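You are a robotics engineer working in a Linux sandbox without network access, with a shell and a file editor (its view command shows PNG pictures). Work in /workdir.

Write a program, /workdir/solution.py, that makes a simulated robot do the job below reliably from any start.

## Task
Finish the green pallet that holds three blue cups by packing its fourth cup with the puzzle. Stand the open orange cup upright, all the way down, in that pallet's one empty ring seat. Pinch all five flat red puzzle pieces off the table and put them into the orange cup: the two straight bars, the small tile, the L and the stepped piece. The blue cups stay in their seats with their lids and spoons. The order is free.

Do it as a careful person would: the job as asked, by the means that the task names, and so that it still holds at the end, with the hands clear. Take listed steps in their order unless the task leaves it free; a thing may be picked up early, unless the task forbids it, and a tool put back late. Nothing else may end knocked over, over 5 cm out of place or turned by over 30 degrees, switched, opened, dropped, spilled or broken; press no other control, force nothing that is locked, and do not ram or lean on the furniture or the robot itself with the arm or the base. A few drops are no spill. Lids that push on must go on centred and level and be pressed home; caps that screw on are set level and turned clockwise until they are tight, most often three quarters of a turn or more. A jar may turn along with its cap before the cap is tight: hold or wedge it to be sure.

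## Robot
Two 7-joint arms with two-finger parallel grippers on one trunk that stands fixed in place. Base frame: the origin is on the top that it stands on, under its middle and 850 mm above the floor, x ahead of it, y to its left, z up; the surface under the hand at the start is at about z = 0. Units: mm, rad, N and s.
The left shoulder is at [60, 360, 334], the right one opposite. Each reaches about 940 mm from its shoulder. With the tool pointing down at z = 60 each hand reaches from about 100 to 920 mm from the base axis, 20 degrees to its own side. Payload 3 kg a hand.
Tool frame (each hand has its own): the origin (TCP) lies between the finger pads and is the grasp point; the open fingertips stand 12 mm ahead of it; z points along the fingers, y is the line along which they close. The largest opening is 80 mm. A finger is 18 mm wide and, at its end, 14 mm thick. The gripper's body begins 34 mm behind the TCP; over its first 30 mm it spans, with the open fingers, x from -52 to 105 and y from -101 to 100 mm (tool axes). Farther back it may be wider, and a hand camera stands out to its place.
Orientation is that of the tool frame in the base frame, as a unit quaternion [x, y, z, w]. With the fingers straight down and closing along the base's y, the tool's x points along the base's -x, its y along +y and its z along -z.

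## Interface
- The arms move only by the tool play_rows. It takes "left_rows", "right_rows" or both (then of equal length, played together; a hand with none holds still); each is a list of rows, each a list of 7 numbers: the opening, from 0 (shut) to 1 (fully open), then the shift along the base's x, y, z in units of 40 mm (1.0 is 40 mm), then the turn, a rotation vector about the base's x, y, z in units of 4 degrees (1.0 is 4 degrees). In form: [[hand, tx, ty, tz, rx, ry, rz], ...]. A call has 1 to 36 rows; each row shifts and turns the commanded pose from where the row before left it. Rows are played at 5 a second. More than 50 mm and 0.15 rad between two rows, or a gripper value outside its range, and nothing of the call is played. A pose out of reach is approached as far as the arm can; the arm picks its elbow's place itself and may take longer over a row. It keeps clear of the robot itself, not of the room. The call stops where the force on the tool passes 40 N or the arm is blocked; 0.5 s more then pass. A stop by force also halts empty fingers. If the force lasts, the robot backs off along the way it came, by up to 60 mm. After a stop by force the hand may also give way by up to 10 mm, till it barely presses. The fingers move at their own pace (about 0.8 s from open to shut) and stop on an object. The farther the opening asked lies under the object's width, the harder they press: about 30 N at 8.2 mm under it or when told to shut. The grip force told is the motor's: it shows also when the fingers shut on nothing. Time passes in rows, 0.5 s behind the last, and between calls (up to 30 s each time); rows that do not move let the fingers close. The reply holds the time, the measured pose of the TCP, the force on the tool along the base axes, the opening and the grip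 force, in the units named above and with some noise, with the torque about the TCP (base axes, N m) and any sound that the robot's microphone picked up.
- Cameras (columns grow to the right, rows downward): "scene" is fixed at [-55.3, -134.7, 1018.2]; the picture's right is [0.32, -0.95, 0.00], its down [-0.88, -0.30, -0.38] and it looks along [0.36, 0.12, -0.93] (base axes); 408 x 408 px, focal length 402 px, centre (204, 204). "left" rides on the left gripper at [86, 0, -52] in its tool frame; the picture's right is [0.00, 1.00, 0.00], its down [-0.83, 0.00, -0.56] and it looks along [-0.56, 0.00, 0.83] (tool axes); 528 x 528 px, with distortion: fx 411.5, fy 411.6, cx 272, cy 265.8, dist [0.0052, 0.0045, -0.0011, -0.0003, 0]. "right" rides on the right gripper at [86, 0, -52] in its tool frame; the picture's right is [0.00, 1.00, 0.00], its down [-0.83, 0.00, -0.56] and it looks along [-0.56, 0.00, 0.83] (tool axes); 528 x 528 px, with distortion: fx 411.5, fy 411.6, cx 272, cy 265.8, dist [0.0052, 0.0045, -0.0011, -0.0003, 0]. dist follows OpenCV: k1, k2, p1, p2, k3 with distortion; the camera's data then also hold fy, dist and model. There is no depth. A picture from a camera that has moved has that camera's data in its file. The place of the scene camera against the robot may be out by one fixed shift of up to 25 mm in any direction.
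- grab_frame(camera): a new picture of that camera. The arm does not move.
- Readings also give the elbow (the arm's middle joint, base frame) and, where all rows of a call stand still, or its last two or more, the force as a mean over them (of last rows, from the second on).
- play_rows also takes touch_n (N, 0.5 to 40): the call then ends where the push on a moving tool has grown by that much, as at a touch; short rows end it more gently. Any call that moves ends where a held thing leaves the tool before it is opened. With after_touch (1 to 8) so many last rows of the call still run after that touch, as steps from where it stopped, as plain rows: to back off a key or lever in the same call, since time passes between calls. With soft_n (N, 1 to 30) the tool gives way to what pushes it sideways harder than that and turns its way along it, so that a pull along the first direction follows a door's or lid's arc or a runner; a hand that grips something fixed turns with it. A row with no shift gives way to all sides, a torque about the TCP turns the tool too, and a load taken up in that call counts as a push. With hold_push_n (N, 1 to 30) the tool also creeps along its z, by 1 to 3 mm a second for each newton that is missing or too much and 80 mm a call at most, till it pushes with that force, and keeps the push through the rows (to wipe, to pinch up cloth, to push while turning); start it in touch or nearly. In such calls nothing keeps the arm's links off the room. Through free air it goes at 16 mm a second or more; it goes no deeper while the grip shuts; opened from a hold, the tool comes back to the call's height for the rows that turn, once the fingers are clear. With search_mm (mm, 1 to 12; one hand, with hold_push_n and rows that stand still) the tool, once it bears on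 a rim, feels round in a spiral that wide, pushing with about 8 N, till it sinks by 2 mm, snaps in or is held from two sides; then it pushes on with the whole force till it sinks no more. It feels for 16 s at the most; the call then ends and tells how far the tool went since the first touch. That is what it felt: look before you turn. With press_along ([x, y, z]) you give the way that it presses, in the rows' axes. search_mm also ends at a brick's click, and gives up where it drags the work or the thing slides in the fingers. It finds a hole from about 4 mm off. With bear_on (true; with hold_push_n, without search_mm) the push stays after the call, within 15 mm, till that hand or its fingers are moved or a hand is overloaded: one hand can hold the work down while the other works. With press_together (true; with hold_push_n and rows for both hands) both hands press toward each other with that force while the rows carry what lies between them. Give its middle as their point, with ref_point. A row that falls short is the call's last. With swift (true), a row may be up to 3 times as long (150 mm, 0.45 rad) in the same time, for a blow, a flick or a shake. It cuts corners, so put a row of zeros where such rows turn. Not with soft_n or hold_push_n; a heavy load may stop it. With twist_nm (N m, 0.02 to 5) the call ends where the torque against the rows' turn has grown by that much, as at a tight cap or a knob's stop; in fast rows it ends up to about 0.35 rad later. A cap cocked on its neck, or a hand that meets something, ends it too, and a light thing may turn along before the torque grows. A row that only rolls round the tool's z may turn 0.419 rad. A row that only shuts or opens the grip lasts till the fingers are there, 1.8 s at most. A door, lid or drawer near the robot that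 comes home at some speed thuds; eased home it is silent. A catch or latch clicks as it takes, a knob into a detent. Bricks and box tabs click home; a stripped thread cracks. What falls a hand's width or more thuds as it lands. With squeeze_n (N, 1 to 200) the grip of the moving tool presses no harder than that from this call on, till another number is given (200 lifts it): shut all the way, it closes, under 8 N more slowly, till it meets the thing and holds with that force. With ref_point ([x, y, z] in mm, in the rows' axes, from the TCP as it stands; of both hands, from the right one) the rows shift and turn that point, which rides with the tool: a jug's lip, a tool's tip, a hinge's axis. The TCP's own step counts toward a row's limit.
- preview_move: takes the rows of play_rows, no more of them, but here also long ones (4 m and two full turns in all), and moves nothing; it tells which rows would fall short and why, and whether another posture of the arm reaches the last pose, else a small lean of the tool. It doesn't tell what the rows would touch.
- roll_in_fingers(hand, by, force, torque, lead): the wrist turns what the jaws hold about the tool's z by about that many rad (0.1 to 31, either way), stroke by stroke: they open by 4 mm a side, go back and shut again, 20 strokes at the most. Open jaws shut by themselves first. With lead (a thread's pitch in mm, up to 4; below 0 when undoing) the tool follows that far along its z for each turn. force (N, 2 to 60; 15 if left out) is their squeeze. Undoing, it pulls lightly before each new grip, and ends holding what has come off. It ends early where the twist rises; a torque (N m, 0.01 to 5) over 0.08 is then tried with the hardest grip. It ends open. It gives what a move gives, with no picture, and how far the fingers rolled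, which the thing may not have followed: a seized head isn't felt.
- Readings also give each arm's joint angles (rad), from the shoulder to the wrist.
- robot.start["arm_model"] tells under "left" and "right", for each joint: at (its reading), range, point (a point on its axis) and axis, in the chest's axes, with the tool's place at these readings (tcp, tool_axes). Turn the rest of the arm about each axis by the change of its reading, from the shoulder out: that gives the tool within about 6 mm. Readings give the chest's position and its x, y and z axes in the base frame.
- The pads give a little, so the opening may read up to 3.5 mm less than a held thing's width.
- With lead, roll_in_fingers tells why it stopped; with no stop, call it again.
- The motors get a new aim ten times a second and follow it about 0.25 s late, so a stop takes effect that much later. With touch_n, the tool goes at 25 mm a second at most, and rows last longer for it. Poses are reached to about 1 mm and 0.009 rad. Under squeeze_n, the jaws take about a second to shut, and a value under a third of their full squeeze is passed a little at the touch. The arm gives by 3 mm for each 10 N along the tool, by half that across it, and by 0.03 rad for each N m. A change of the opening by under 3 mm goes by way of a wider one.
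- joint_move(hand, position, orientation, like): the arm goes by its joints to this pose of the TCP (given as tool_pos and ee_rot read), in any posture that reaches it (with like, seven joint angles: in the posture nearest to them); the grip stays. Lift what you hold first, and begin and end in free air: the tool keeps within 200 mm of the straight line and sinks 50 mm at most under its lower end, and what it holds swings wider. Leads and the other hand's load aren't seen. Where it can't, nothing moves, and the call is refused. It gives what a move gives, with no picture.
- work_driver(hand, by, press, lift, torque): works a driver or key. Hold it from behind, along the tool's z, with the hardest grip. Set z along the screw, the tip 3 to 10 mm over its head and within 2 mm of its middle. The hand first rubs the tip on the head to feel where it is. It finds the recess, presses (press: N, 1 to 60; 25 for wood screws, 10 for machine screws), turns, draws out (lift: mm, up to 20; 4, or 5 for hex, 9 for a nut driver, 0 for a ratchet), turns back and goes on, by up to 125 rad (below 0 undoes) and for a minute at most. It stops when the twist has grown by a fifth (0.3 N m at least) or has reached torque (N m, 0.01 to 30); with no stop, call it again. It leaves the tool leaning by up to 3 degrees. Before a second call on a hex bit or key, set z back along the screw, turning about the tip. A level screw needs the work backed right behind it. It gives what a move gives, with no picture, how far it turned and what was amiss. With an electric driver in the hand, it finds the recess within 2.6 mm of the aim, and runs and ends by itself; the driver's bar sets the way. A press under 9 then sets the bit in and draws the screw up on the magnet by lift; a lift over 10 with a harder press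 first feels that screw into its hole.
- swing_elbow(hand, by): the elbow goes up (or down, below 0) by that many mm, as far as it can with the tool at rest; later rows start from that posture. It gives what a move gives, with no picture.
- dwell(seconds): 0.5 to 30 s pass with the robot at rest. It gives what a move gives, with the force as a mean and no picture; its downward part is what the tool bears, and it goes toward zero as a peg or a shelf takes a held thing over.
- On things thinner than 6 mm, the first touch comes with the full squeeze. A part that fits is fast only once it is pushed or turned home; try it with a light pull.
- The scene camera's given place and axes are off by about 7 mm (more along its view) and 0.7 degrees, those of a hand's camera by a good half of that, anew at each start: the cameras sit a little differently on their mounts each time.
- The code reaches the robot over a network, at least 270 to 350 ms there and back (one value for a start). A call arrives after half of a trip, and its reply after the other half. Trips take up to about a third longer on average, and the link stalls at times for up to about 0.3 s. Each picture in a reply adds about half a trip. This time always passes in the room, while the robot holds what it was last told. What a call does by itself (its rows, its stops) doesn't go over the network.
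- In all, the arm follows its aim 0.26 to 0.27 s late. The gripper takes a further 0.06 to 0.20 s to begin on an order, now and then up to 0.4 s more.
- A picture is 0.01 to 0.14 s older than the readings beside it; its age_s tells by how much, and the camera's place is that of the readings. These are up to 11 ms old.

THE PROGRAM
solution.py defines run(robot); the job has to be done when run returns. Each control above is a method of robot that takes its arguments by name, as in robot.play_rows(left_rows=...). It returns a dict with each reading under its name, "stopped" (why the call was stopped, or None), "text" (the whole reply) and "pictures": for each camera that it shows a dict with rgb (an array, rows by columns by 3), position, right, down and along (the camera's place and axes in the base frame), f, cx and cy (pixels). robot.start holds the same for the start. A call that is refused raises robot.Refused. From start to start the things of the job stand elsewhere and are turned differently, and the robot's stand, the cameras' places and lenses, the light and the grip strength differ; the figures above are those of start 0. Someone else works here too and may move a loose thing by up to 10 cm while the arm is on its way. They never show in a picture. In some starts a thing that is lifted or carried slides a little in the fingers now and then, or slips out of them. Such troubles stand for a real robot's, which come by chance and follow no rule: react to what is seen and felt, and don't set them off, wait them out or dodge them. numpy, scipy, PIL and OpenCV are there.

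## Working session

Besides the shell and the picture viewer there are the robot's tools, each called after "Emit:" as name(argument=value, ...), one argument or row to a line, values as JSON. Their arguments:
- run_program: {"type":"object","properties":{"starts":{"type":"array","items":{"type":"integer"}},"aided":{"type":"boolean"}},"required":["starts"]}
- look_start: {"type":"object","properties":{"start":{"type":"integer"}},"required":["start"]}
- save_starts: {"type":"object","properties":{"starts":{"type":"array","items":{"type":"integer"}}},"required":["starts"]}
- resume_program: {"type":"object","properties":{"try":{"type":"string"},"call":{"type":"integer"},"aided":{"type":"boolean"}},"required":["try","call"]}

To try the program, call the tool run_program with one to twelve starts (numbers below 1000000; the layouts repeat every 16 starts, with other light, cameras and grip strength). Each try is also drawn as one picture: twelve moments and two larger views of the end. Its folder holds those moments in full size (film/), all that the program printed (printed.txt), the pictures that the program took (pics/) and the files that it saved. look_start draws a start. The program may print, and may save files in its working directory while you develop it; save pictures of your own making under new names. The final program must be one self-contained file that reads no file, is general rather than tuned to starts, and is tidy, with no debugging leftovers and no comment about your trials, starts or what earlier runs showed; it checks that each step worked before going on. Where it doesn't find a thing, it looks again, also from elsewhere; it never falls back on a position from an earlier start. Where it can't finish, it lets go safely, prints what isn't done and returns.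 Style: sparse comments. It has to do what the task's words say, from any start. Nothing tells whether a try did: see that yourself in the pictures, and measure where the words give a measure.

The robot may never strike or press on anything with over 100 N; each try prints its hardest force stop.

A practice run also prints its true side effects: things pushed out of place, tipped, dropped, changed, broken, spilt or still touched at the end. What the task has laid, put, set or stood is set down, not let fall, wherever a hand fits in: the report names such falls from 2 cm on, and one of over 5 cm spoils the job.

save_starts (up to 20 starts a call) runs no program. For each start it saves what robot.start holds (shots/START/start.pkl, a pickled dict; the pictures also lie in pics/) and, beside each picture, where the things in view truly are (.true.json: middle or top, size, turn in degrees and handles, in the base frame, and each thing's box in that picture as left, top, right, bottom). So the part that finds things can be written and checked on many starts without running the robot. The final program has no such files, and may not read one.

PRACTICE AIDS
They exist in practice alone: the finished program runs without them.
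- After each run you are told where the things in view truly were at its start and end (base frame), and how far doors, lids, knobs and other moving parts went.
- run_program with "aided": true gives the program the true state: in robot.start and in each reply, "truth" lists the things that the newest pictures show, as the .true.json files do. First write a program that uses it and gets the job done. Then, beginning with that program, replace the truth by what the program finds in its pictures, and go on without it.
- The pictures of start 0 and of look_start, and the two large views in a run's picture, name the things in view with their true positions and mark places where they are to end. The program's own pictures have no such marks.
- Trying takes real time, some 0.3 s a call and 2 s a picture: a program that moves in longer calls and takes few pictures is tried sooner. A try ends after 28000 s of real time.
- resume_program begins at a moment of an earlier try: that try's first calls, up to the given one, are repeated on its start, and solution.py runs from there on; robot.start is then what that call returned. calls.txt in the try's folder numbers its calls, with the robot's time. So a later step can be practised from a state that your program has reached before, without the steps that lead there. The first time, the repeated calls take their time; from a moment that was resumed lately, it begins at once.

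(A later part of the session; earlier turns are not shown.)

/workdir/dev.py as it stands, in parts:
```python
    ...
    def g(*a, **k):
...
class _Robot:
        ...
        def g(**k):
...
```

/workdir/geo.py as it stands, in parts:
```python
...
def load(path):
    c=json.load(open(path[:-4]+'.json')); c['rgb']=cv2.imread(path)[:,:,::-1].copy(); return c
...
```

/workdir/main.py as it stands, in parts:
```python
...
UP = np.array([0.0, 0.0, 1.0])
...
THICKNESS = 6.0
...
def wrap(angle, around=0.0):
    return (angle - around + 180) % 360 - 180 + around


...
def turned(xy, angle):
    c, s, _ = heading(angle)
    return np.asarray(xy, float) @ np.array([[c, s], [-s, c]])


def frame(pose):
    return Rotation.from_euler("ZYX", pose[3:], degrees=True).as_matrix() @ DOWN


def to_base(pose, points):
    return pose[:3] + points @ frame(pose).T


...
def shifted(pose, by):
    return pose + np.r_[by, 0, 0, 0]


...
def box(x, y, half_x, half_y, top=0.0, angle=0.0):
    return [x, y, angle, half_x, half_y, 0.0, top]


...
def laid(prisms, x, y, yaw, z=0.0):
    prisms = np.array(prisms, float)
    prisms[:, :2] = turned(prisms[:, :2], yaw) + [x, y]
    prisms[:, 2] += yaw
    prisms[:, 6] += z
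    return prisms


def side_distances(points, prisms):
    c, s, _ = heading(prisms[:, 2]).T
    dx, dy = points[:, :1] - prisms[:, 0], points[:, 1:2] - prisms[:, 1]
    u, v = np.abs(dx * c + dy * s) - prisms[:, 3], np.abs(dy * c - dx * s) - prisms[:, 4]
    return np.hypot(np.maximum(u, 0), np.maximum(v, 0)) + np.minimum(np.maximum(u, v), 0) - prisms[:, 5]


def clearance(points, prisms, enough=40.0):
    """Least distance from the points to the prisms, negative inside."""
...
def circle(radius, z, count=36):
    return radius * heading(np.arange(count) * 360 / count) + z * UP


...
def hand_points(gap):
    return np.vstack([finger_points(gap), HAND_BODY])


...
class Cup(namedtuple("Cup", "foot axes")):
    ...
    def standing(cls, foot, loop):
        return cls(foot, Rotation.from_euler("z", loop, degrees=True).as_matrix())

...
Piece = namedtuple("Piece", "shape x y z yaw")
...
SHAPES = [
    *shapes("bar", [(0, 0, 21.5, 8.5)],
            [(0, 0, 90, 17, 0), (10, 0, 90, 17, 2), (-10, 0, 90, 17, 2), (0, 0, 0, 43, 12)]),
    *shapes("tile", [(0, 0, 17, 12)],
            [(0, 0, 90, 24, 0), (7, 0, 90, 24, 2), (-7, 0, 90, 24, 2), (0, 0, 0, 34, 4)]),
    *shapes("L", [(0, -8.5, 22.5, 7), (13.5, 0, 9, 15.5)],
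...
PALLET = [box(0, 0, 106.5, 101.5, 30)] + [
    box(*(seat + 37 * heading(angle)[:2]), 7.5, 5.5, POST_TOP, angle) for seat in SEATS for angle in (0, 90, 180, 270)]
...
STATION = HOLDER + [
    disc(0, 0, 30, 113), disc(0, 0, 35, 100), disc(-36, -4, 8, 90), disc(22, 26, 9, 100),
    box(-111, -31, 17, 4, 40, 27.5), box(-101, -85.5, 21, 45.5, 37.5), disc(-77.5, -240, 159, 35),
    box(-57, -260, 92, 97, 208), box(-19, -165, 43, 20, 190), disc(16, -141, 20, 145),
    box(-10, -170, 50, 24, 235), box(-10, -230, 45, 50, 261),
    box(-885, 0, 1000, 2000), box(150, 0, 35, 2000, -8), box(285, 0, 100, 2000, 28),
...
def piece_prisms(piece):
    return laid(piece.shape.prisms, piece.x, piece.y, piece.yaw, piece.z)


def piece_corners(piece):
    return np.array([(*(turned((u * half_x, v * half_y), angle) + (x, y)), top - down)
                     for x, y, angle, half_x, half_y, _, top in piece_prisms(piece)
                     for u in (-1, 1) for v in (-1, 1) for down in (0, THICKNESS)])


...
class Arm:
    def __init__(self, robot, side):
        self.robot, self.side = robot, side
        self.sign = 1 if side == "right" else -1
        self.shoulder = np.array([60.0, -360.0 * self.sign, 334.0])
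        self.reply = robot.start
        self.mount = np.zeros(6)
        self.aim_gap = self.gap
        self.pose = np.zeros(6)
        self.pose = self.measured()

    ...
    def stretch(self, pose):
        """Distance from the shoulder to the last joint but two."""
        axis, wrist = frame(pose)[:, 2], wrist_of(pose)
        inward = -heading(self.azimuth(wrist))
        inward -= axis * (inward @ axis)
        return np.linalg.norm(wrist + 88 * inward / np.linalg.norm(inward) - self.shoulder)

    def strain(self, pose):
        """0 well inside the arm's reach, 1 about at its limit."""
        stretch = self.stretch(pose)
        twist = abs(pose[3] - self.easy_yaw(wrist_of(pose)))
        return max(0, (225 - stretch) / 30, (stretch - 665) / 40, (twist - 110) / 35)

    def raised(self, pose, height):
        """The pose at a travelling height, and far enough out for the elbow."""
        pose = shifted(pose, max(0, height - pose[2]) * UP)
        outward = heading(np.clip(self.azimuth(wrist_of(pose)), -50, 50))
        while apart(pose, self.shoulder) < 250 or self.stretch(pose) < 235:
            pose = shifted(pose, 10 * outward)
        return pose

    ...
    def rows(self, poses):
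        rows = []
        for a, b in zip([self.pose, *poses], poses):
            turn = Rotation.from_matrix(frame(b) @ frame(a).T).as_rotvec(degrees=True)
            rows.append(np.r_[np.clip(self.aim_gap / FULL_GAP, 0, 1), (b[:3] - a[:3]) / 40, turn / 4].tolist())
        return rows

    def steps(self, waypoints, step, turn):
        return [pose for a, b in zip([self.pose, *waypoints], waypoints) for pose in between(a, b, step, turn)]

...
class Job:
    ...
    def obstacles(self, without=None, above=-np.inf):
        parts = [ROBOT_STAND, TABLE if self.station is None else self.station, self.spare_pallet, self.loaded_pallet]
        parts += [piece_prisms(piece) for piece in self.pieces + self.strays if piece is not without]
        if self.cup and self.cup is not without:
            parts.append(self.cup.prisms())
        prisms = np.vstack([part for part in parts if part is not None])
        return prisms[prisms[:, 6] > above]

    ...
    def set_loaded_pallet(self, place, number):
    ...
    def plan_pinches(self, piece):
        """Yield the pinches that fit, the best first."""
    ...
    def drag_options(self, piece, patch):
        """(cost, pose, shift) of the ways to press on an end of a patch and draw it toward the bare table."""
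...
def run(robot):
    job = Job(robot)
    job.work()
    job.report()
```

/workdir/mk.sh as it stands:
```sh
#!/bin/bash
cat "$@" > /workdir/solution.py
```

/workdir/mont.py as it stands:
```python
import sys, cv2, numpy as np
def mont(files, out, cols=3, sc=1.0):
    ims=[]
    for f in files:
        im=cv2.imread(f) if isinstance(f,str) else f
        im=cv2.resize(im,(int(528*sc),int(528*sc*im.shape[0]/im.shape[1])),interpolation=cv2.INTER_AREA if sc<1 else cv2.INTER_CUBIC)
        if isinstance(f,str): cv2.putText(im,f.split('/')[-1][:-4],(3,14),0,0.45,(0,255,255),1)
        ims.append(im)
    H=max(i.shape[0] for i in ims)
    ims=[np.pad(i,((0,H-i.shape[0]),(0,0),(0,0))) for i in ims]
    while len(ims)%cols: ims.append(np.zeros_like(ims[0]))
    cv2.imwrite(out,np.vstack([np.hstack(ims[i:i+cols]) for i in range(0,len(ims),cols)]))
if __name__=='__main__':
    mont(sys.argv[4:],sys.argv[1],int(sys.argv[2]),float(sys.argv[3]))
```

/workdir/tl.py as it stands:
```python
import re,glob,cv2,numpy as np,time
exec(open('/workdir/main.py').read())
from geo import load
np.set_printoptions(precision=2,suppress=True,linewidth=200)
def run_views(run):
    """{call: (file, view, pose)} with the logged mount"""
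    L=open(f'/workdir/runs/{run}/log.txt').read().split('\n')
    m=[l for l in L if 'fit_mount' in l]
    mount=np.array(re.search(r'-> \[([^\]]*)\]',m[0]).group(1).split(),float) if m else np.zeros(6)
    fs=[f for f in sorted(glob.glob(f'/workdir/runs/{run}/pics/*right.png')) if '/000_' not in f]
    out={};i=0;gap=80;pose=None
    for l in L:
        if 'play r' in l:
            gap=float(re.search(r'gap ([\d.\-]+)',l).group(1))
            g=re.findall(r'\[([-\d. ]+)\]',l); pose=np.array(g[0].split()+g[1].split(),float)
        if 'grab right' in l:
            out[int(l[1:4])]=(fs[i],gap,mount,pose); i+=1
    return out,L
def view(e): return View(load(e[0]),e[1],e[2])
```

```bash
cd /workdir; python3 -c "
from tl import *
V,L=run_views('022_start411')
print(V[105][0],V[145][0],V[200][0])
import subprocess
subprocess.run(['python3','mont.py','tmp/m.png','3','1',V[105][0],V[145][0],V[200][0]])
"; sed -n 346,362p runs/022_start411/log.txt | cut -c1-220;  sed -n 397,412p runs/022_start411/log.txt | cut -c1-220; grep -n 'stepped' runs/016_start107/log.txt | cut -c1-200 | head; ls runs | tail -50
```

```text
/workdir/runs/022_start411/pics/132_right.png /workdir/runs/022_start411/pics/177_right.png /workdir/runs/022_start411/pics/238_right.png
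[166   415s  597r] >> drag_piece
[166   415s  597r] >> red_patch
[167   430s  605r] play r 34  [ 623.4 -597.6  250.5] [-56.6   8.2  -0.3] F [-0.4, -0.3, -0.1] gap 79.9 q [ 0.14  0.41 -0.63  1.8   0.33  1.16  0.36] 
[168   430s  607r] grab right
[169   433s  609r] play r 11  [ 650.9 -656.5  258.9] [-11.6  22.3  -0.1] F [-0.9, 1.5, -0.6] gap 79.9 q [-0.12  0.74 -0.48  1.2   0.19  1.64 -0.37] 
[170   433s  611r] grab right
[171   437s  613r] play r 11  [ 600.5 -702.6  249.9] [33.8  8.   0. ] F [0.0, 0.2, 0.0] gap 79.9 q [-0.17  0.42 -0.42  1.75  0.04  1.07 -1.17] 
[172   437s  615r] grab right
[172   437s  615r]    red_patch () -> arr(955, 3) cpu 0.3
[173   437s  627r] preview every row is in reach
[174   451s  630r] play r 9  [ 682.1 -669.6   65.5] [22.1 15.2  0. ] F [0.2, 1.1, -0.2] gap 0.2 q [-0.15  0.94 -0.37  1.37  0.12  1.06 -0.86] 
[175   456s  634r] play r 28 {'touch_n': 3.0} [ 671.1 -673.4   12.1] [22.1 15.1  0. ] F [-0.6, -0.2, 0.3] gap 0.2 q [-0.15  1.02 -0.37  1.38  0.16  0.97 -0.87] STOP stopped in row 22 (right hand): the force on the tool c
[176   463s  642r] play r 30 {'hold_push_n': 5, 'press_along': [0, 0, -1], 'touch_n': 12} [ 663.3 -732.8   12.1] [22.1 14.9 -0. ] F [2.3, 2.4, 3.5] gap 0.2 q [-0.25  1.08 -0.37  1.26  0.15  1.01 -0.94] 
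[177   465s  644r] play r 4  [ 674.5 -728.6   62.7] [22.1 14.9 -0. ] F [-0.4, -0.6, -0.2] gap 0.2 q [-0.24  1.01 -0.38  1.25  0.14  1.09 -0.93] 
[177   465s  644r]    drag_piece () -> None cpu 7.4
[177   465s  644r] >> survey
[178   467s  646r] play r 6  [ 673.6 -729.5  329.9] [22.1 14.9 -0. ] F [0.2, -1.1, -1.5] gap 0.2 q [-0.26  0.75 -0.41  0.99  0.06  1.59 -0.97] 
[198   498s  702r]    choose_pinch () -> (Pinch([ 665.59 -718.33    6.19   -4.62   18.      0.  ] gap 59.8 w 42.0), ([272.11 -56.22 448.5   54.9   34.17  -0.06], [293.66 -91.14 433.32  51.77  33.32  -0.06], [ 315.21 -126
[199   516s  709r] play r 24  [ 680.1 -720.4   57.7] [-4.7 18.  -0.2] F [0.5, -0.4, -0.6] gap 59.3 q [-0.27  1.14 -0.41  1.01  0.24  1.33 -0.51] 
[200   516s  711r] grab right
[200   516s  712r]    locate (red) -> (0.91, 4, [ 656.89 -719.19  273.56]) cpu 1.2
[200   516s  712r]    fit_piece () -> (0.91, Piece(stepped piece 656.9 -719.2 -8.0 yaw 273.6)) cpu 1.2
[200   516s  712r] >> pick_piece
[201   522s  718r] play r 18 {'touch_n': 3.0} [ 664.  -717.9    9.3] [-4.5 18.  -0.1] F [-0.1, 0.3, -0.4] gap 59.3 q [-0.26  1.16 -0.39  1.1   0.25  1.22 -0.52] 
[202   525s  721r] play r 9 {'touch_n': 3.0} [ 664.  -717.9    6.6] [-4.6 18.  -0. ] F [-0.7, 0.1, 1.2] gap 59.3 q [-0.26  1.17 -0.39  1.1   0.25  1.22 -0.52] STOP stopped in row 9 (right hand): the force on the tool cha
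[203   526s  723r] play r 3 {'squeeze_n': 25.0} [ 663.7 -718.9    7.4] [-4.6 17.8 -0. ] F [0.1, -0.3, -0.1] gap 41.3 q [-0.27  1.16 -0.39  1.1   0.25  1.22 -0.52] 
[204   529s  727r] play r 6  [ 681.4 -719.7   59.1] [-4.4 18.2  0.2] F [-0.9, -0.2, 0.3] gap 40.6 q [-0.28  1.14 -0.39  0.99  0.23  1.35 -0.51] 
[204   529s  727r]    pick_piece () -> [ 663.88 -718.3     7.52   -4.65   17.92   -0.04] cpu 0.0
[204   529s  727r] >> put_in_cup
[204   529s  727r] >> release_point
[204   529s  727r]    release_point () -> [ 2.25 -1.5  16.  ] cpu 0.5
[205   537s  740r] play r 36  [485.5  -0.9 170.8] [63.8  3.  -0.2] F [0.5, 0.2, 0.4] gap 40.6 q [ 0.7   0.27  0.01  2.15 -0.04  0.76 -0.38] 
[206   540s  744r] play r 8  [453.8 125.6 185.3] [75.8 -0.2  0.1] F [-0.4, 0.0, -0.7] gap 40.6 q [ 0.78  0.4   0.11  1.92 -0.05  0.82 -0.4 ] 
49:[ 26    50s  118r]    fit_piece () -> (0.88, Piece(stepped piece 663.4 -659.1 -7.0 yaw 273.9)) cpu 1.0
193:[ 88   221s  319r] !! choose_pinch the hand cannot get at the stepped piece
220:[107   254s  366r]    fit_piece () -> (0.89, Piece(stepped piece 663.3 -658.8 -7.0 yaw 274.2)) cpu 1.1
283:[129   323s  452r] !! choose_pinch the hand cannot get at the stepped piece
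310:[148   360s  502r]    fit_piece () -> (0.89, Piece(stepped piece 663.2 -659.1 -7.0 yaw 274.0)) cpu 1.0
352:[161   405s  570r] !! choose_pinch the hand cannot get at the stepped piece
377:[180   443s  620r]    fit_piece () -> (0.89, Piece(stepped piece 663.1 -658.9 -7.0 yaw 273.9)) cpu 1.1
384:[180   443s  624r]    fit_piece () -> (0.10, Piece(stepped piece 520.0 -549.4 42.0 yaw 49.2)) cpu 1.0
387:[180   443s  628r] !! choose_pinch the hand cannot get at the stepped piece
412:[199   482s  680r]    fit_piece () -> (0.89, Piece(stepped piece 663.7 -659.0 -8.0 yaw 274.0)) cpu 1.0
016_start103
016_start104
016_start105
016_start106
016_start107
016_start108
016_start109
016_start110
016_start111
017_start8
018_start0
019_start200
019_start202
019_start204
019_start205
019_start206
019_start210
019_start320
019_start322
019_start326
019_start328
019_start333
019_start334
020_start0
020_start6
020_start8
021_start202
021_start203
021_start205
021_start207
021_start321
021_start323
021_start325
021_start326
021_start327
021_start328
021_start331
021_start334
022_start400
022_start401
022_start402
022_start403
022_start404
022_start405
022_start407
022_start411
022_start412
022_start413
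022_start414
022_start415
```

View /workdir/tmp/m.png

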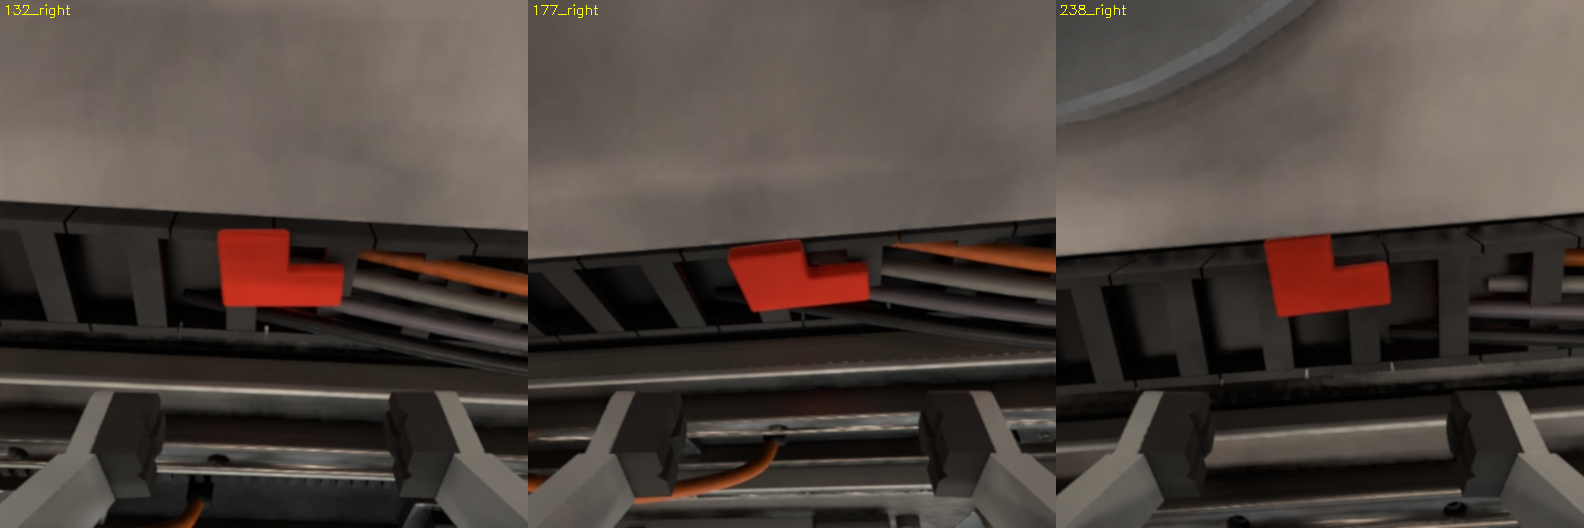

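```bash
cd /workdir; python3 -c "
from tl import *
import subprocess
fs=[]
for s in (413,405,407):
    V,L=run_views('022_start%d'%s)
    print(s, sum('put_in_cup ()' in l for l in L))
    # the look after each release
    idx=[i for i,l in enumerate(L) if 'put_in_cup ()' in l]
    for i in idx:
        c=max(k for k in V if k<=int(L[i][1:4]))
        fs.append(V[c][0])
subprocess.run(['python3','mont.py','tmp/m.png','5','0.6']+fs)
"
```

```text
413 5
405 5
407 5
```

View /workdir/tmp/m.png

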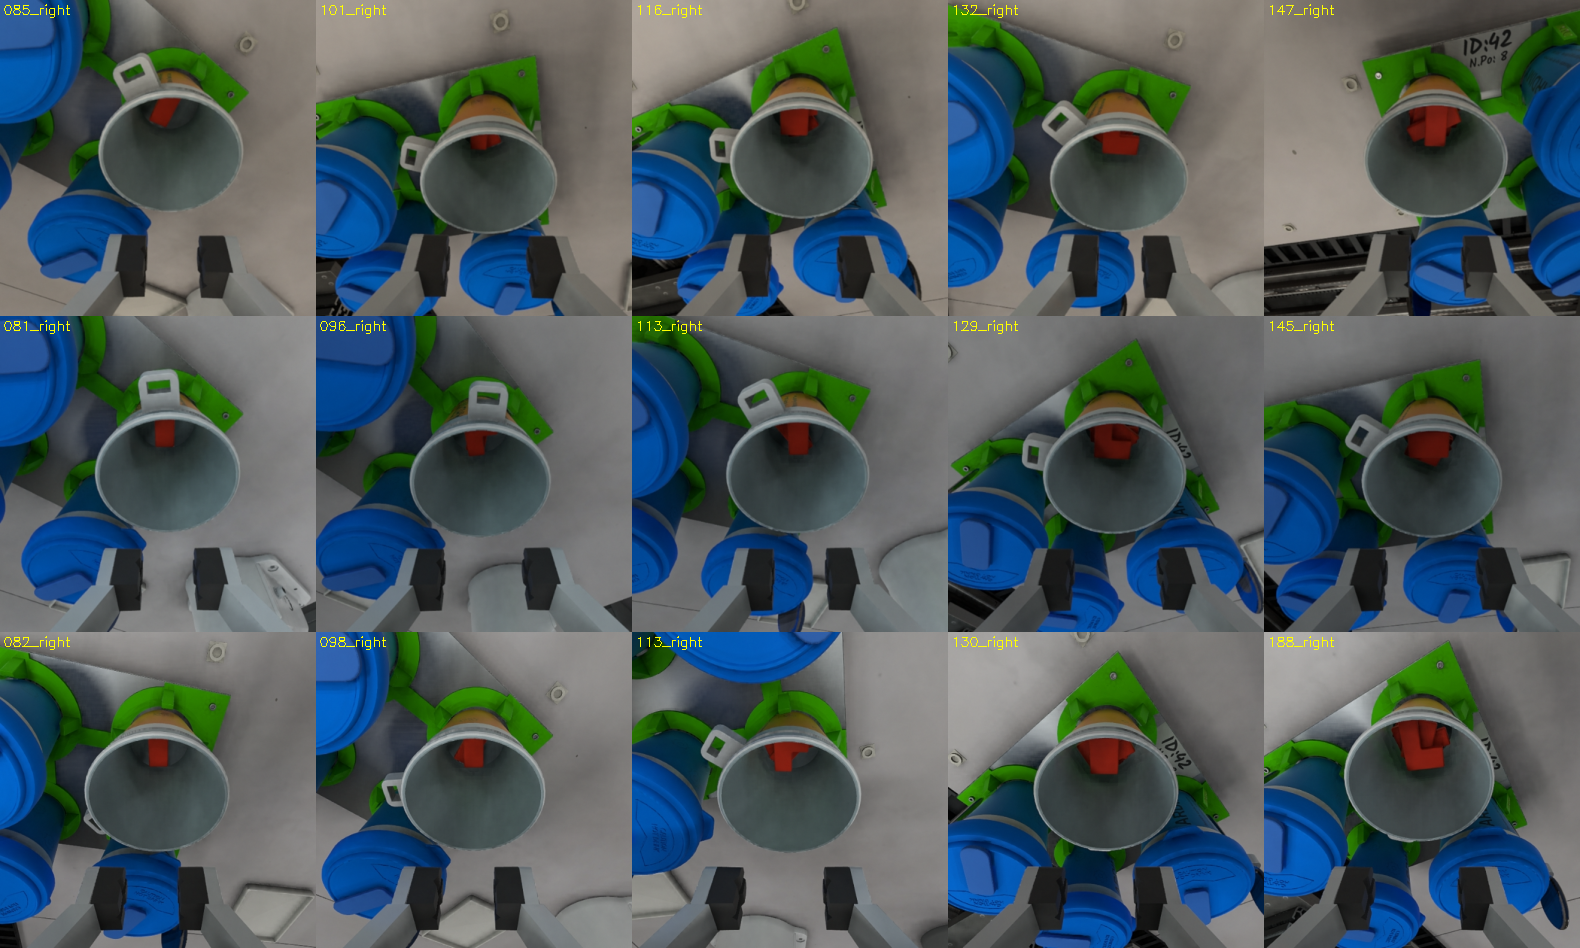

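```bash
cd /workdir; ls runs | cut -c1-3 | uniq -c | tr '\n' ' '; echo; grep -l -i refus runs/*/printed.txt; for f in runs/01[1-6]_*/log.txt runs/022*/log.txt; do grep -H -E 'play r.*left the tool' $f | sed -E 's/ F \[.*gap/ gap/; s/ q \[.*STOP/ /' | cut -c1-150; done
```

```text
      1 002       1 003       1 005       1 006       1 007       2 008       1 009       4 010       3 011      10 012       7 013       1 014       8 015      12 016       1 017       1 018      12 019       3 020      12 021      12 022 
runs/011_start10/log.txt:[112   274s  349r] play r 30  [476.3 -97.6 146.9] [118.4   0.3   0.2] gap 0.1  stopped in row 19 (right hand): the held thing
runs/012_start1/log.txt:[ 43   112s  209r] play r 14  [355.1  95.2 146.3] [140.5  -0.2  -7.6] gap 0.1  stopped in row 9 (right hand): the held thing l
runs/012_start15/log.txt:[103   278s  395r] play r 26  [ 397.8 -298.5  115.2] [70.6  0.3  0.2] gap 0.0  stopped in row 8 (right hand): the held thing 
runs/012_start5/log.txt:[ 75   197s  295r] play r 26  [315.9   2.1 151.9] [40.5 14.   0.3] gap 0.1  stopped in row 17 (right hand): the held thing lef
runs/014_start1/log.txt:[ 82   357s  358r] play r 17  [316.7 -61.5 107.9] [ 36.1 -32.   35. ] gap 0.0  stopped in row 17 (right hand): the held thing 
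runs/014_start1/log.txt:[213   714s  822r] play r 36  [475.1  44.  164.1] [-32.3   0.6  -0.3] gap 0.3  stopped in row 29 (right hand): the held thing 
runs/015_start6/log.txt:[107   328s  567r] play r 26  [303.7  64.5 148.7] [-174.1  -18.8   -7. ] gap 0.2  stopped in row 24 (right hand): the held thi
runs/015_start8/log.txt:[152   425s  711r] play r 23  [ 433.6 -226.4  121.6] [ 0.5  0.3 -0.1] gap 0.0  stopped in row 9 (right hand): the held thing l
runs/015_start8/log.txt:[227   622s  965r] play r 26  [406.3  37.6 165.8] [37.3  0.2 -0.2] gap 0.5  stopped in row 21 (right hand): the held thing lef
runs/015_start9/log.txt:[161   446s  750r] play r 20  [303.1 -28.1 140.1] [130.8  -9.    3.6] gap 0.0  stopped in row 14 (right hand): the held thing 
runs/016_start101/log.txt:[ 97   241s  328r] play r 26  [310.2 -91.2 134.1] [31.1 21.1 -0.2] gap 0.0  stopped in row 13 (right hand): the held thing l
runs/016_start102/log.txt:[ 97   255s  329r] play r 32  [506.1  19.1 152. ] [51.   0.2 -0.2] gap 0.0  stopped in row 21 (right hand): the held thing l
runs/016_start103/log.txt:[110   283s  364r] play r 31  [414.6 105.1 165.1] [60.9  8.9  0. ] gap 0.0  stopped in row 24 (right hand): the held thing l
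runs/016_start105/log.txt:[ 58   141s  217r] play r 16  [445.9 -88.7  63.5] [118.8   0.2  -0.1] gap 0.1  stopped in row 1 (right hand): the held thing
runs/016_start107/log.txt:[ 87   219s  313r] play r 6  [ 259.2 -253.9   64. ] [79.2 35.  -0. ] gap 0.0  stopped in row 6 (right hand): the held thing 
runs/016_start107/log.txt:[128   321s  445r] play r 32  [ 504.  -330.6  118.7] [-55.5  -7.3  -0.1] gap 0.0  stopped in row 10 (right hand): the held t
runs/016_start110/log.txt:[ 71   174s  249r] play r 34  [454.  -96.2 140.4] [128.9  -0.2  -0.2] gap 0.1  stopped in row 18 (right hand): the held thin
runs/022_start400/log.txt:[101   251s  399r] play r 26  [301.   50.1 168.7] [15.1  0.  -0.3] gap 0.0  stopped in row 21 (right hand): the held thing l
runs/022_start411/log.txt:[ 88   227s  348r] play r 28  [ 523.4 -222.9  127.2] [-43.5  -0.2  -0.4] gap 0.0  stopped in row 11 (right hand): the held t
runs/022_start415/log.txt:[ 83   215s  330r] play r 5  [ 575.4 -265.5   63.9] [88.1  0.1  0.1] gap 0.0  stopped in row 5 (right hand): the held thing 
runs/022_start415/log.txt:[ 92   242s  366r] play r 34  [481.5 -35.8 171.8] [100.8   8.    0.1] gap 0.2  stopped in row 28 (right hand): the held thin
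```

```bash
cd /workdir; cat dev_drop.py; cat tmp/cfg.py; for s in 415 400; do grep -E 'left the tool|fit_piece \(\) -> \(0.[5-9]|>> survey|pick_piece \(' runs/022_start$s/log.txt | sed -E 's/ F \[.*gap/ gap/; s/ q \[.*STOP/ /' | cut -c1-130 | awk '/left the tool/{p=1} p' | head -24; echo; done
```

```text
# ---- harness: lets things fall on purpose (development only)
import os as _os, re as _re
_S = int(_re.search(r'start(\d+)', _os.getcwd()).group(1))
_rng = np.random.default_rng(_S + 7)
_state = {'cup': CUP_DROPS, 'piece': PIECE_DROPS}
_move = Arm.move
def _drop_move(self, *way, step=45.0):
    kind = {25: 'cup', 35: 'piece'}.get(step)
    if kind and self.holds() and _state[kind] > 0:
        _state[kind] -= 1
        poses = self.steps(way, step, 8)
        back = _rng.uniform(*(CUP_BACK if kind == 'cup' else PIECE_BACK))
        k = int(np.argmin([abs(apart(p, poses[-1]) - back) for p in poses]))
        tail = (poses[k + 1:] + [poses[-1]] * 5)[:5]
        poses = poses[max(0, k - 30):k + 1] + tail
        if k > 30: self.play(self.steps(way, step, 8)[:k - 30])
        rows = self.rows(poses)
        for r in rows[max(0, len(rows) - 7):-1]: r[0] = min(1.0, (self.gap + 14) / 80)
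        LOG('DROP', kind, 'back', back, poses[-6])
        self.reply = self.robot.play_rows(right_rows=rows); self.pose = self.measured()
        self.play([self.pose] * 4)
        raise Setback('dropped on purpose')
    return _move(self, *way, step=step)
Arm.move = _drop_move

import os as _os, re as _re
_S = int(_re.search(r'start(\d+)', _os.getcwd()).group(1))
if _S < 300:
    CUP_DROPS=0; PIECE_DROPS=5; CUP_BACK=(0,110); PIECE_BACK=(45,90)
else:
    CUP_DROPS=2; PIECE_DROPS=0; CUP_BACK=(15,110); PIECE_BACK=(45,90)
    def _end(self): raise _Over()
    _pp = Job.pack_pieces
    Job.pack_pieces = lambda self: _end(self) if self.seated else None
[ 83   215s  330r] !! pick_piece a move ended early (stopped in row 5 (right hand): the held thing left the tool; the commanded po
[ 87   222s  343r]    fit_piece () -> (0.88, Piece(tile 593.0 -555.4 0.0 yaw 236.9)) cpu 1.3
[ 91   235s  356r]    pick_piece () -> [ 594.58 -554.33   16.19   47.46   42.25    0.14] cpu 0.0
[ 92   242s  366r] play r 34  [481.5 -35.8 171.8] [100.8   8.    0.1] gap 0.2  stopped in row 28 (right hand): the held thing left
[ 92   242s  366r] !! put_in_cup a move ended early (stopped in row 28 (right hand): the held thing left the tool; the commanded p
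[ 96   254s  383r]    fit_piece () -> (0.85, Piece(stepped piece 430.4 -718.6 37.0 yaw 167.1)) cpu 1.2
[100   265s  394r]    pick_piece () -> [ 425.22 -703.36   52.96  -93.22  -16.19    0.21] cpu 0.0
[107   284s  422r] >> survey
[126   317s  477r]    fit_piece () -> (0.86, Piece(tile 525.4 -62.2 0.0 yaw 205.3)) cpu 0.9
[126   317s  478r]    fit_piece () -> (0.91, Piece(bar 574.7 -262.1 0.0 yaw 268.1)) cpu 0.9
[126   317s  479r]    fit_piece () -> (0.86, Piece(tile 269.8 -247.0 0.0 yaw 90.0)) cpu 0.9
[129   331s  493r]    fit_piece () -> (0.92, Piece(bar 573.9 -263.5 0.0 yaw 268.1)) cpu 1.2
[133   343s  504r]    pick_piece () -> [ 573.29 -264.06   15.46   88.18  -15.89    0.  ] cpu 0.0
[142   365s  536r]    fit_piece () -> (0.87, Piece(tile 523.9 -62.4 0.0 yaw 204.8)) cpu 1.2
[146   377s  545r]    pick_piece () -> [524.02 -62.95  14.67  25.37  -8.82  -0.17] cpu 0.0
[152   390s  566r] >> survey
[171   421s  608r]    fit_piece () -> (0.86, Piece(tile 270.6 -247.1 0.0 yaw 90.0)) cpu 0.9

[101   251s  399r] !! put_in_cup a move ended early (stopped in row 21 (right hand): the held thing left the tool; the commanded p
[105   256s  409r]    fit_piece () -> (0.92, Piece(L 339.1 -80.2 0.0 yaw 62.1)) cpu 1.4
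[109   267s  420r]    pick_piece () -> [342.78 -92.88  14.12  61.58  -0.01   0.22] cpu 0.0
[118   288s  453r]    fit_piece () -> (0.91, Piece(stepped piece 396.6 -428.0 0.0 yaw 197.8)) cpu 1.2
[122   299s  465r]    pick_piece () -> [ 386.07 -432.07   13.44   17.25   -0.01    0.09] cpu 0.0
[131   319s  498r]    fit_piece () -> (0.87, Piece(tile 377.3 -284.5 0.0 yaw 201.3)) cpu 1.2
[135   330s  506r]    pick_piece () -> [ 377.51 -284.27   13.93   21.     -0.09   -0.02] cpu 0.0
[141   346s  526r] >> survey
[161   378s  572r]    fit_piece () -> (0.91, Piece(bar 305.8 45.7 0.0 yaw 193.0)) cpu 0.9
[161   378s  573r]    fit_piece () -> (0.86, Piece(tile 335.8 -237.7 0.0 yaw 315.3)) cpu 0.9
[164   395s  588r]    fit_piece () -> (0.92, Piece(bar 306.3 45.7 0.0 yaw 193.0)) cpu 1.2
[168   406s  597r]    pick_piece () -> [306.    45.19  14.44 102.97  -8.98  -0.03] cpu 0.0
[174   417s  614r] >> survey
[194   451s  654r]    fit_piece () -> (0.86, Piece(tile 335.8 -237.3 0.0 yaw 315.1)) cpu 1.0
```

```bash
cd /workdir; ls shots; ls shots/0 shots/0/pics; python3 -c "
import json
d=json.load(open('shots/0/pics/000_scene.true.json'))
print(json.dumps(d)[:2500])
"
```

```text
0
1
10
1003
1007
11
12
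13
14
15
16
2
27
3
31
36
4
43
47
5
5000
5001
6
7
8
9
999983
999995
shots/0:
pics
start.pkl

shots/0/pics:
000_left.json
000_left.png
000_left.true.json
000_right.json
000_right.png
000_right.true.json
000_scene.json
000_scene.png
000_scene.true.json
{"time_s": 0.0, "things": [{"name": "cup", "centre": [215.0, -57.0, 48.0], "size": [99.0, 82.0, 95.0], "yaw": -48.0, "tilt": 0, "foot_top_z": [0.0, 95.0], "box": [193, 234, 233, 271]}, {"name": "loaded pallet front right seat", "top": [239.0, 119.0, 27.0], "size": [59.0, 59.0], "yaw": -45.0}, {"name": "L-shaped puzzle piece", "centre": [339.0, -80.0, 3.0], "size": [45.0, 31.0, 6.0], "yaw": 62.0, "tilt": 0, "foot_top_z": [0.0, 6.0], "box": [225, 210, 245, 224]}, {"name": "stepped puzzle piece", "centre": [397.0, -428.0, 3.0], "size": [42.0, 29.0, 6.0], "yaw": -162.0, "tilt": 0, "foot_top_z": [0.0, 6.0], "box": [362, 232, 374, 247]}, {"name": "puzzle tile", "centre": [378.0, -284.0, 3.0], "size": [34.0, 24.0, 6.0], "yaw": -159.0, "tilt": 0, "foot_top_z": [0.0, 6.0], "box": [307, 223, 318, 236]}, {"name": "puzzle bar", "centre": [497.0, -67.0, 3.0], "size": [43.0, 17.0, 6.0], "yaw": -164.0, "tilt": 0, "foot_top_z": [0.0, 6.0], "box": [244, 161, 250, 175]}, {"name": "puzzle bar", "centre": [562.0, -218.0, 3.0], "size": [43.0, 17.0, 6.0], "yaw": -25.0, "tilt": 0, "foot_top_z": [0.0, 6.0], "box": [297, 158, 311, 171]}, {"name": "coffee spoon", "centre": [367.0, 193.0, 92.0], "size": [113.0, 30.0, 19.0], "yaw": -21.0, "tilt": 90, "foot_top_z": [36.0, 149.0], "box": [134, 154, 144, 163]}, {"name": "lid stopper", "centre": [318.0, 183.0, 131.0], "handles": [[317.0, 164.0, 131.0]], "moves": "turns", "axis": [0.0, 0.0, 1.0], "pivot": [319.0, 200.0, 131.0], "now": 0.0, "shut_open": [0.0, 80.0], "box": [124, 170, 144, 182]}, {"name": "cup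 lid", "centre": [320.0, 204.0, 119.0], "size": [91.0, 98.0, 20.0], "yaw": -9.0, "tilt": 0, "foot_top_z": [109.0, 129.0], "box": [109, 159, 148, 194]}, {"name": "cup", "centre": [327.0, 199.0, 75.0], "size": [99.0, 82.0, 95.0], "yaw": -9.0, "tilt": 0, "foot_top_z": [27.0, 123.0], "box": [123, 163, 145, 200]}, {"name": "cup pallet", "centre": [569.0, -498.0, 25.0], "size": [203.0, 213.0, 51.0], "yaw": -45.0, "tilt": 0, "foot_top_z": [0.0, 51.0], "box": [354, 158, 406, 237]}, {"name": "puzzle tile", "centre": [336.0, -237.0, 3.0], "size": [34.0, 24.0, 6.0], "yaw": -45.0, "tilt": 0, "foot_top_z": [0.0, 6.0], "box": [284, 232, 299, 245]}, {"name": "lid stopper", "centre": [260.0, 275.0, 131.0], "handles": [[279.0, 274.0, 131.0]], "moves": "turns", "axis": [0.0, 0.0, 1.0], "pivot": [243.0, 276.0, 131.0], "now": 0.0, "shut_open": [0.0, 80.0], "box": [83, 177, 97, 195]}, {"name": "cup lid", "centre": [242.0, 275.0, 119.0], "size": [91.0, 94.0
```

```bash
cd /workdir; cat > tmp/lay.py <<'E'
import json,glob,re,cv2,numpy as np
exec(open('/workdir/main.py').read())
np.set_printoptions(precision=1,suppress=True,linewidth=200)
runs={}
for r in sorted(glob.glob('runs/01[69]_*')+glob.glob('runs/02[12]_*')):
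    s=int(r.split('start')[1])%16
    L=open(r+'/log.txt').read()
    m=[(float(a),np.array(b.split(),float)) for a,b in re.findall(r'locate \(black\) -> \(([\d.]+), 0, \[([^\]]*)\]',L)]
    if m and max(m,key=lambda x:x[0])[0]>0.45: runs[s]=max(m,key=lambda x:x[0])[1]
img=np.full((1300,900,3),255,np.uint8)
def px(p): return (int(450+p[0]+100),int(900-p[1]))
def draw(pr,col):
    for x,y,a,hx,hy,r,t in pr:
        if hx==0: cv2.circle(img,px((x,y)),int(r),col,1)
        else:
            c=np.array([turned((u*hx,v*hy),a)+(x,y) for u,v in((-1,-1),(1,-1),(1,1),(-1,1))])
            cv2.polylines(img,[np.int32([px(p) for p in c])],True,col,1)
draw(np.array(STATION),(0,0,0))
for s in range(16):
    th=[]
    for c in ('scene','left','right'):
        for t in json.load(open(f'shots/{s}/pics/000_{c}.true.json'))['things']:
            p=t.get('centre') or t.get('top')
            if not any(t['name']==u['name'] and np.allclose(p,u.get('centre') or u.get('top'),atol=2) for u in th): th.append(t)
    if s not in runs: print(s,'no station'); continue
    x,y,a=runs[s]; a=wrap(a)
    f=lambda p: turned(np.array(p[:2])-(x,y),-a)
    print(s,'station',x,y,round(a,1),'base in room',f((0,0)),'shoulder',f((60,-360)))
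    cv2.putText(img,'B%d'%s,px(f((60,-360))),0,0.4,(128,0,128))
    for t in th:
        p=t.get('centre') or t.get('top'); n=t['name']
        if 'puzzle' in n:
            col=(0,0,255)
            cv2.circle(img,px(f(p)),4,col,-1); cv2.putText(img,'%s%d'%({'L':'L','s':'S'}.get(n[0],n[7]),s),px(f(p)+(5,0)),0,0.35,col)
        elif n=='cup' and p[2]<60:
            cv2.circle(img,px(f(p)),41,(0,140,255),1); cv2.putText(img,str(s),px(f(p)),0,0.4,(0,140,255))
        elif n=='cup pallet':
            draw([box(*f(p),101,106,0,t['yaw']-a)],(0,160,0))
        elif 'seat' in n:
            cv2.circle(img,px(f(p)),29,(255,0,0),1)
cv2.imwrite('tmp/lay.png',img)
E
python3 tmp/lay.py
```

```text
0 station 765.7 -308.91 45.4 base in room [-317.2  762.3] shoulder [-531.6  467. ]
1 station 523.39 -610.69 0.0 base in room [-523.1  611. ] shoulder [-463.3  250.9]
2 station 523.0 -559.78 0.0 base in room [-522.7  560.1] shoulder [-462.9  200. ]
3 station 524.43 -559.24 -0.0 base in room [-524.5  559.1] shoulder [-464.5  199.2]
4 station 525.37 -610.31 0.0 base in room [-525.3  610.4] shoulder [-465.3  250.4]
5 station 524.5 -558.63 0.0 base in room [-524.4  558.7] shoulder [-464.5  198.7]
6 station 524.04 -610.19 -0.0 base in room [-524.1  610.1] shoulder [-464.1  250.1]
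7 station 525.48 -558.76 0.0 base in room [-525.2  559. ] shoulder [-465.4  199. ]
8 station 522.57 -610.01 0.0 base in room [-522.1  610.4] shoulder [-462.4  250.3]
9 station 472.58 -609.85 0.0 base in room [-472.4  610. ] shoulder [-412.5  250. ]
10 station 523.61 -558.89 0.0 base in room [-523.5  559. ] shoulder [-463.6  199. ]
11 station 525.82 -559.17 -0.0 base in room [-526.2  558.8] shoulder [-466.   198.8]
12 station 524.93 -609.8 0.1 base in room [-524.2  610.4] shoulder [-464.6  250.4]
13 station 474.12 -608.71 0.0 base in room [-473.9  608.9] shoulder [-414.   248.9]
14 station 525.24 -559.84 0.0 base in room [-525.2  559.8] shoulder [-465.2  199.8]
15 station 525.0 -608.07 -0.0 base in room [-525.2  607.9] shoulder [-465.1  247.9]
```

View /workdir/tmp/lay.png

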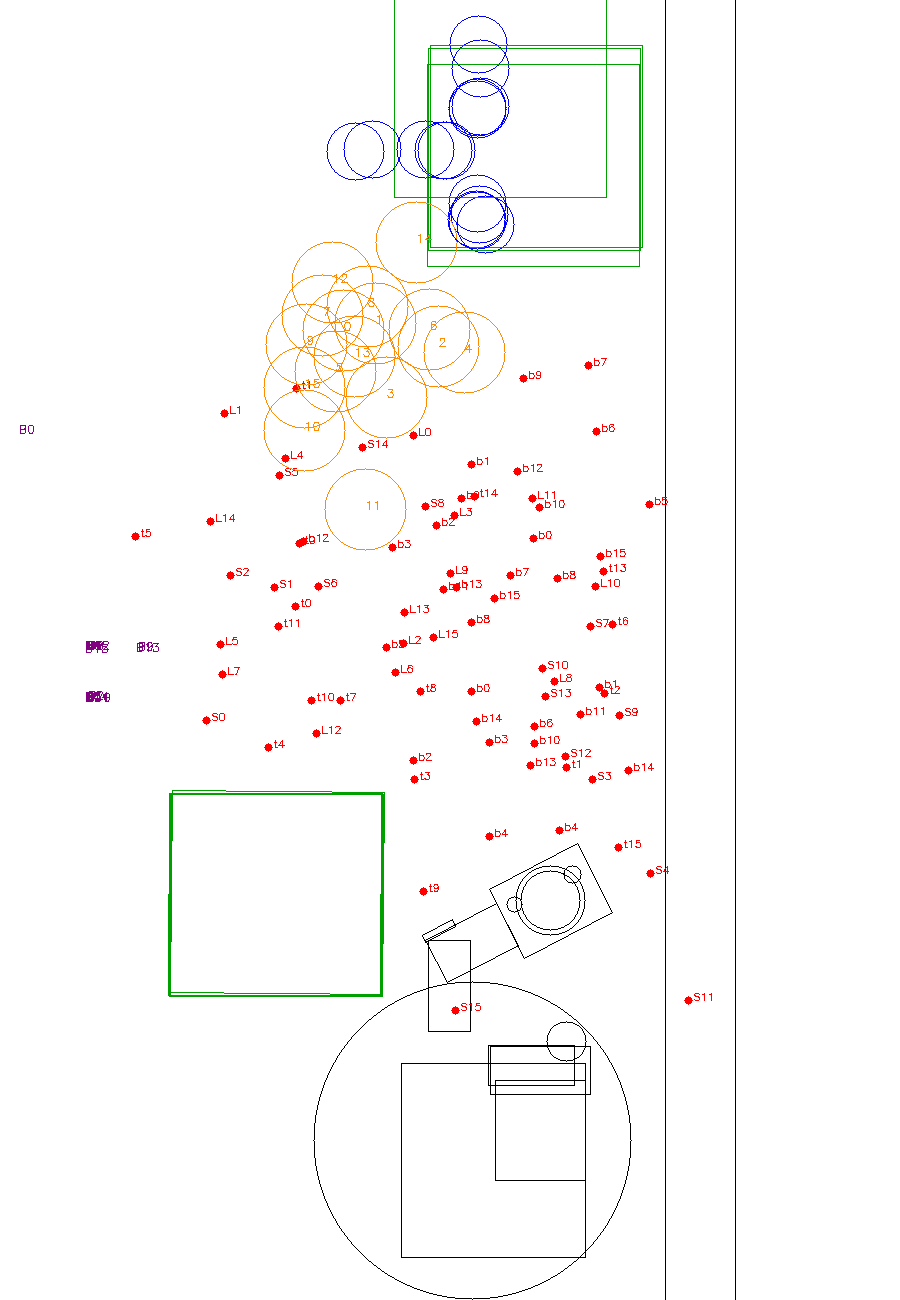

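```bash
cd /workdir; nproc; cat > tmp/map.py <<'E'
import pickle,sys,time
exec(open('/workdir/main.py').read())
from multiprocessing import Pool
class R:
    start=pickle.load(open('/workdir/shots/1/start.pkl','rb'))
    class Refused(Exception): pass
ST=(524,-585,0)
def job():
    j=Job(R); j.station=laid(STATION,*ST); j.spare_pallet=laid(PALLET,ST[0]-274,ST[1]+7,0)
    j.set_loaded_pallet((450,160,0),0); j.cup=Cup.standing(j.seat,0); return j
def one(k):
    rng=np.random.default_rng(k); j=job()
    while True:
        x,y=rng.uniform(-420,170),rng.uniform(-170,170)
        sh=SHAPES[rng.integers(len(SHAPES))]
        p=Piece(sh,x+ST[0],y+ST[1],0,rng.uniform(0,360))
        pr=j.obstacles()
        c=piece_corners(p); mid=np.array([[p.x,p.y,0]])
        inside=side_distances(mid,pr)[0]<0
        z=pr[inside,6].max() if inside.any() else 0
        if z>40 or side_distances(mid,j.spare_pallet).min()<0: continue
        p=p._replace(z=z)
        if clearance(piece_corners(p),pr[pr[:,6]>z+1])>4: break
    j.pieces=[p]; t=time.time()
    pin=next(j.plan_pinches(p),None)
    res='pinch'
    if pin is None:
        line=np.arange(-30,31); g=np.stack(np.meshgrid(line,line),-1).reshape(-1,2)+(p.x,p.y)
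        patch=g[side_distances(g,piece_prisms(p)).min(axis=1)<-1]; patch=np.c_[patch,np.full(len(patch),z+6)]
        prisms, points = j.obstacles(without=p, above=p.z + THICKNESS + 1), hand_points(0); arm=j.arm
        res='none'
        for _, pose, shift in sorted(j.drag_options(p, patch), key=lambda option: option[0]):
            hover, end = shifted(pose, -52 * frame(pose)[:, 2] + 8 * UP), shifted(pose, shift)
            stops = [pose, hover, arm.raised(hover, 160), (pose + end) / 2, end]
            if all(arm.strain(stop) < 1.2 and clearance(to_base(stop, points), prisms) > 2 for stop in stops): res='drag'; break
    return x,y,z,sh.name,p.yaw,res,time.time()-t
if __name__=='__main__':
    with Pool(int(sys.argv[2])) as P: out=P.map(one,range(int(sys.argv[1])),1)
    pickle.dump(out,open('tmp/map.pkl','wb'))
    S=2
    img=np.full((900,1400,3),255,np.uint8)
    px=lambda p:(int(920+S*p[0]),int(400-S*p[1]))
    for x,y,a,hx,hy,r,t in np.vstack([STATION,laid(PALLET,-274,7,0)]):
        if hx==0: cv2.circle(img,px((x,y)),int(r*S),(0,0,0),1)
        else: cv2.polylines(img,[np.int32([px(turned((u*hx,v*hy),a)+(x,y)) for u,v in((-1,-1),(1,-1),(1,1),(-1,1))])],True,(0,0,0),1)
    for x,y,z,n,yaw,res,t in out: cv2.circle(img,px((x,y)),5,{'pinch':(0,180,0),'drag':(255,120,0),'none':(0,0,255)}[res],-1)
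    cv2.imwrite('tmp/map.png',img)
    print({r:sum(o[5]==r for o in out) for r in('pinch','drag','none')}, max(o[6] for o in out))
E
export OMP_NUM_THREADS=1 OPENBLAS_NUM_THREADS=1; time python3 tmp/map.py 400 $(nproc)
```

```text
2
Still running in the background as job /tmp/bash_jobs.1000/f12e80970a86 (pid 7452).
```

```bash
cat /tmp/bash_jobs.1000/f12e80970a86/stdout /tmp/bash_jobs.1000/f12e80970a86/stderr
```

```text
2
{'pinch': 378, 'drag': 7, 'none': 15} 16.906749963760376

real	11m56.749s
user	11m55.380s
sys	0m0.285s
```

View /workdir/tmp/map.png

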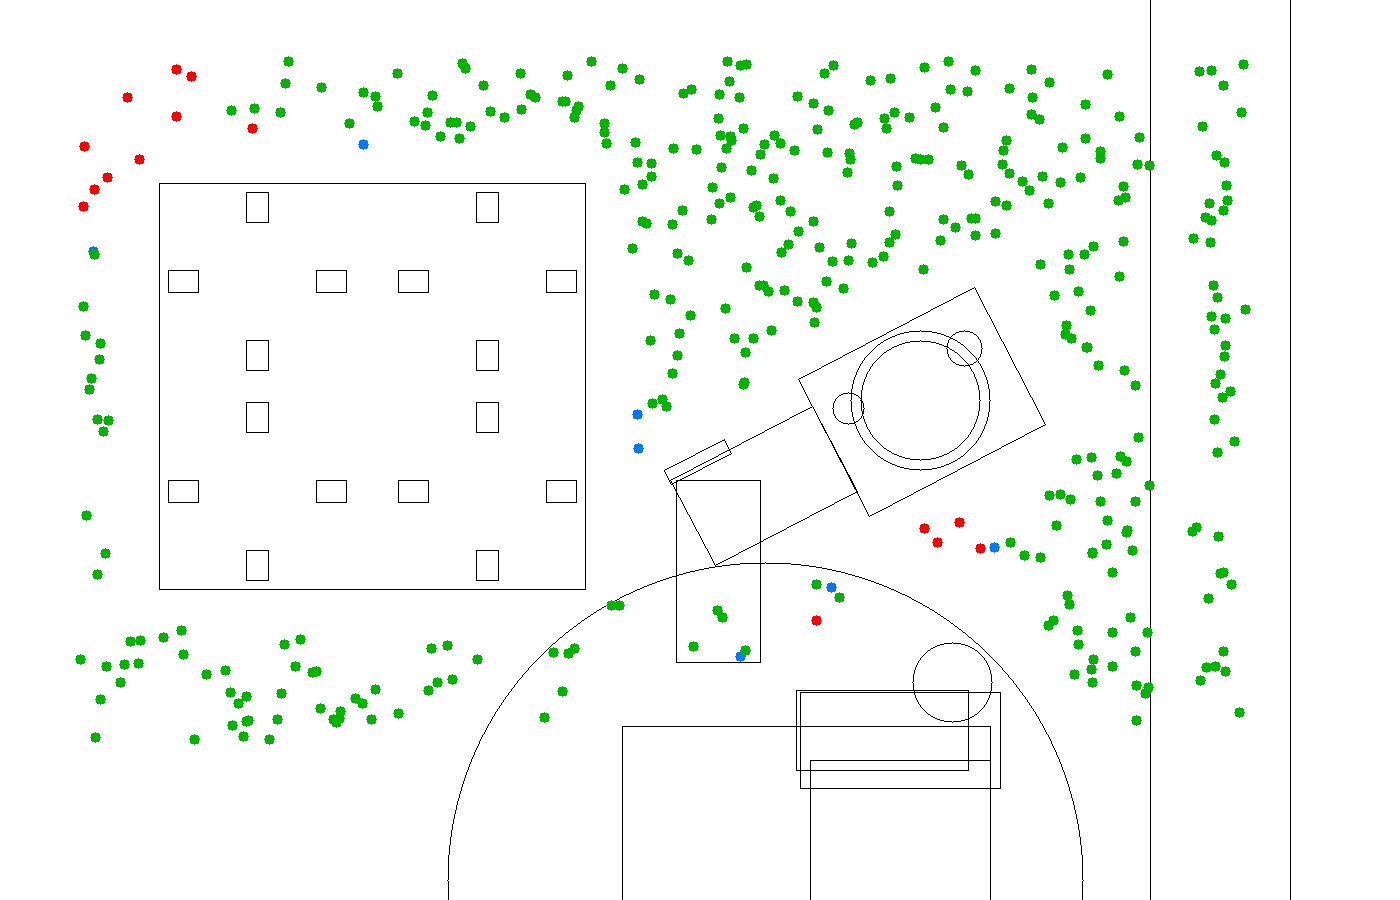

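```bash
cd /workdir; cp main.py tmp/main_v022.py; sed -n 108,116p runs/022_start407/calls.txt | cut -c1-260; cat > tmp/r1.py <<'E'
def run(robot):
    j=Job(robot); a=j.arm; a.aim_gap=0
    t=a.pose.copy(); hov=np.array([237.,-309.6,63.2,30,35.2,-0.2])
    poses=a.steps([shifted(t,8*UP),hov],15,8)+[hov]
    print(a.stretch(t),a.stretch(poses[0]),a.stretch(hov))
    print(robot.preview_move(right_rows=a.rows(poses))['text'][:500])
    r=robot.play_rows(right_rows=a.rows(poses)); print(r['text'][:1200])
    print(robot.start['arm_model']['right'] if 'arm_model' in robot.start else '')
E
./mk.sh main.py tmp/r1.py
```

```text
108 268.0 s grab_frame
109 274.0 s play_rows
110 276.1 s play_rows
111 278.2 s play_rows
112 279.2 s play_rows
113 280.6 s play_rows
114 286.1 s play_rows
115 292.2 s play_rows
116 293.8 s play_rows
```

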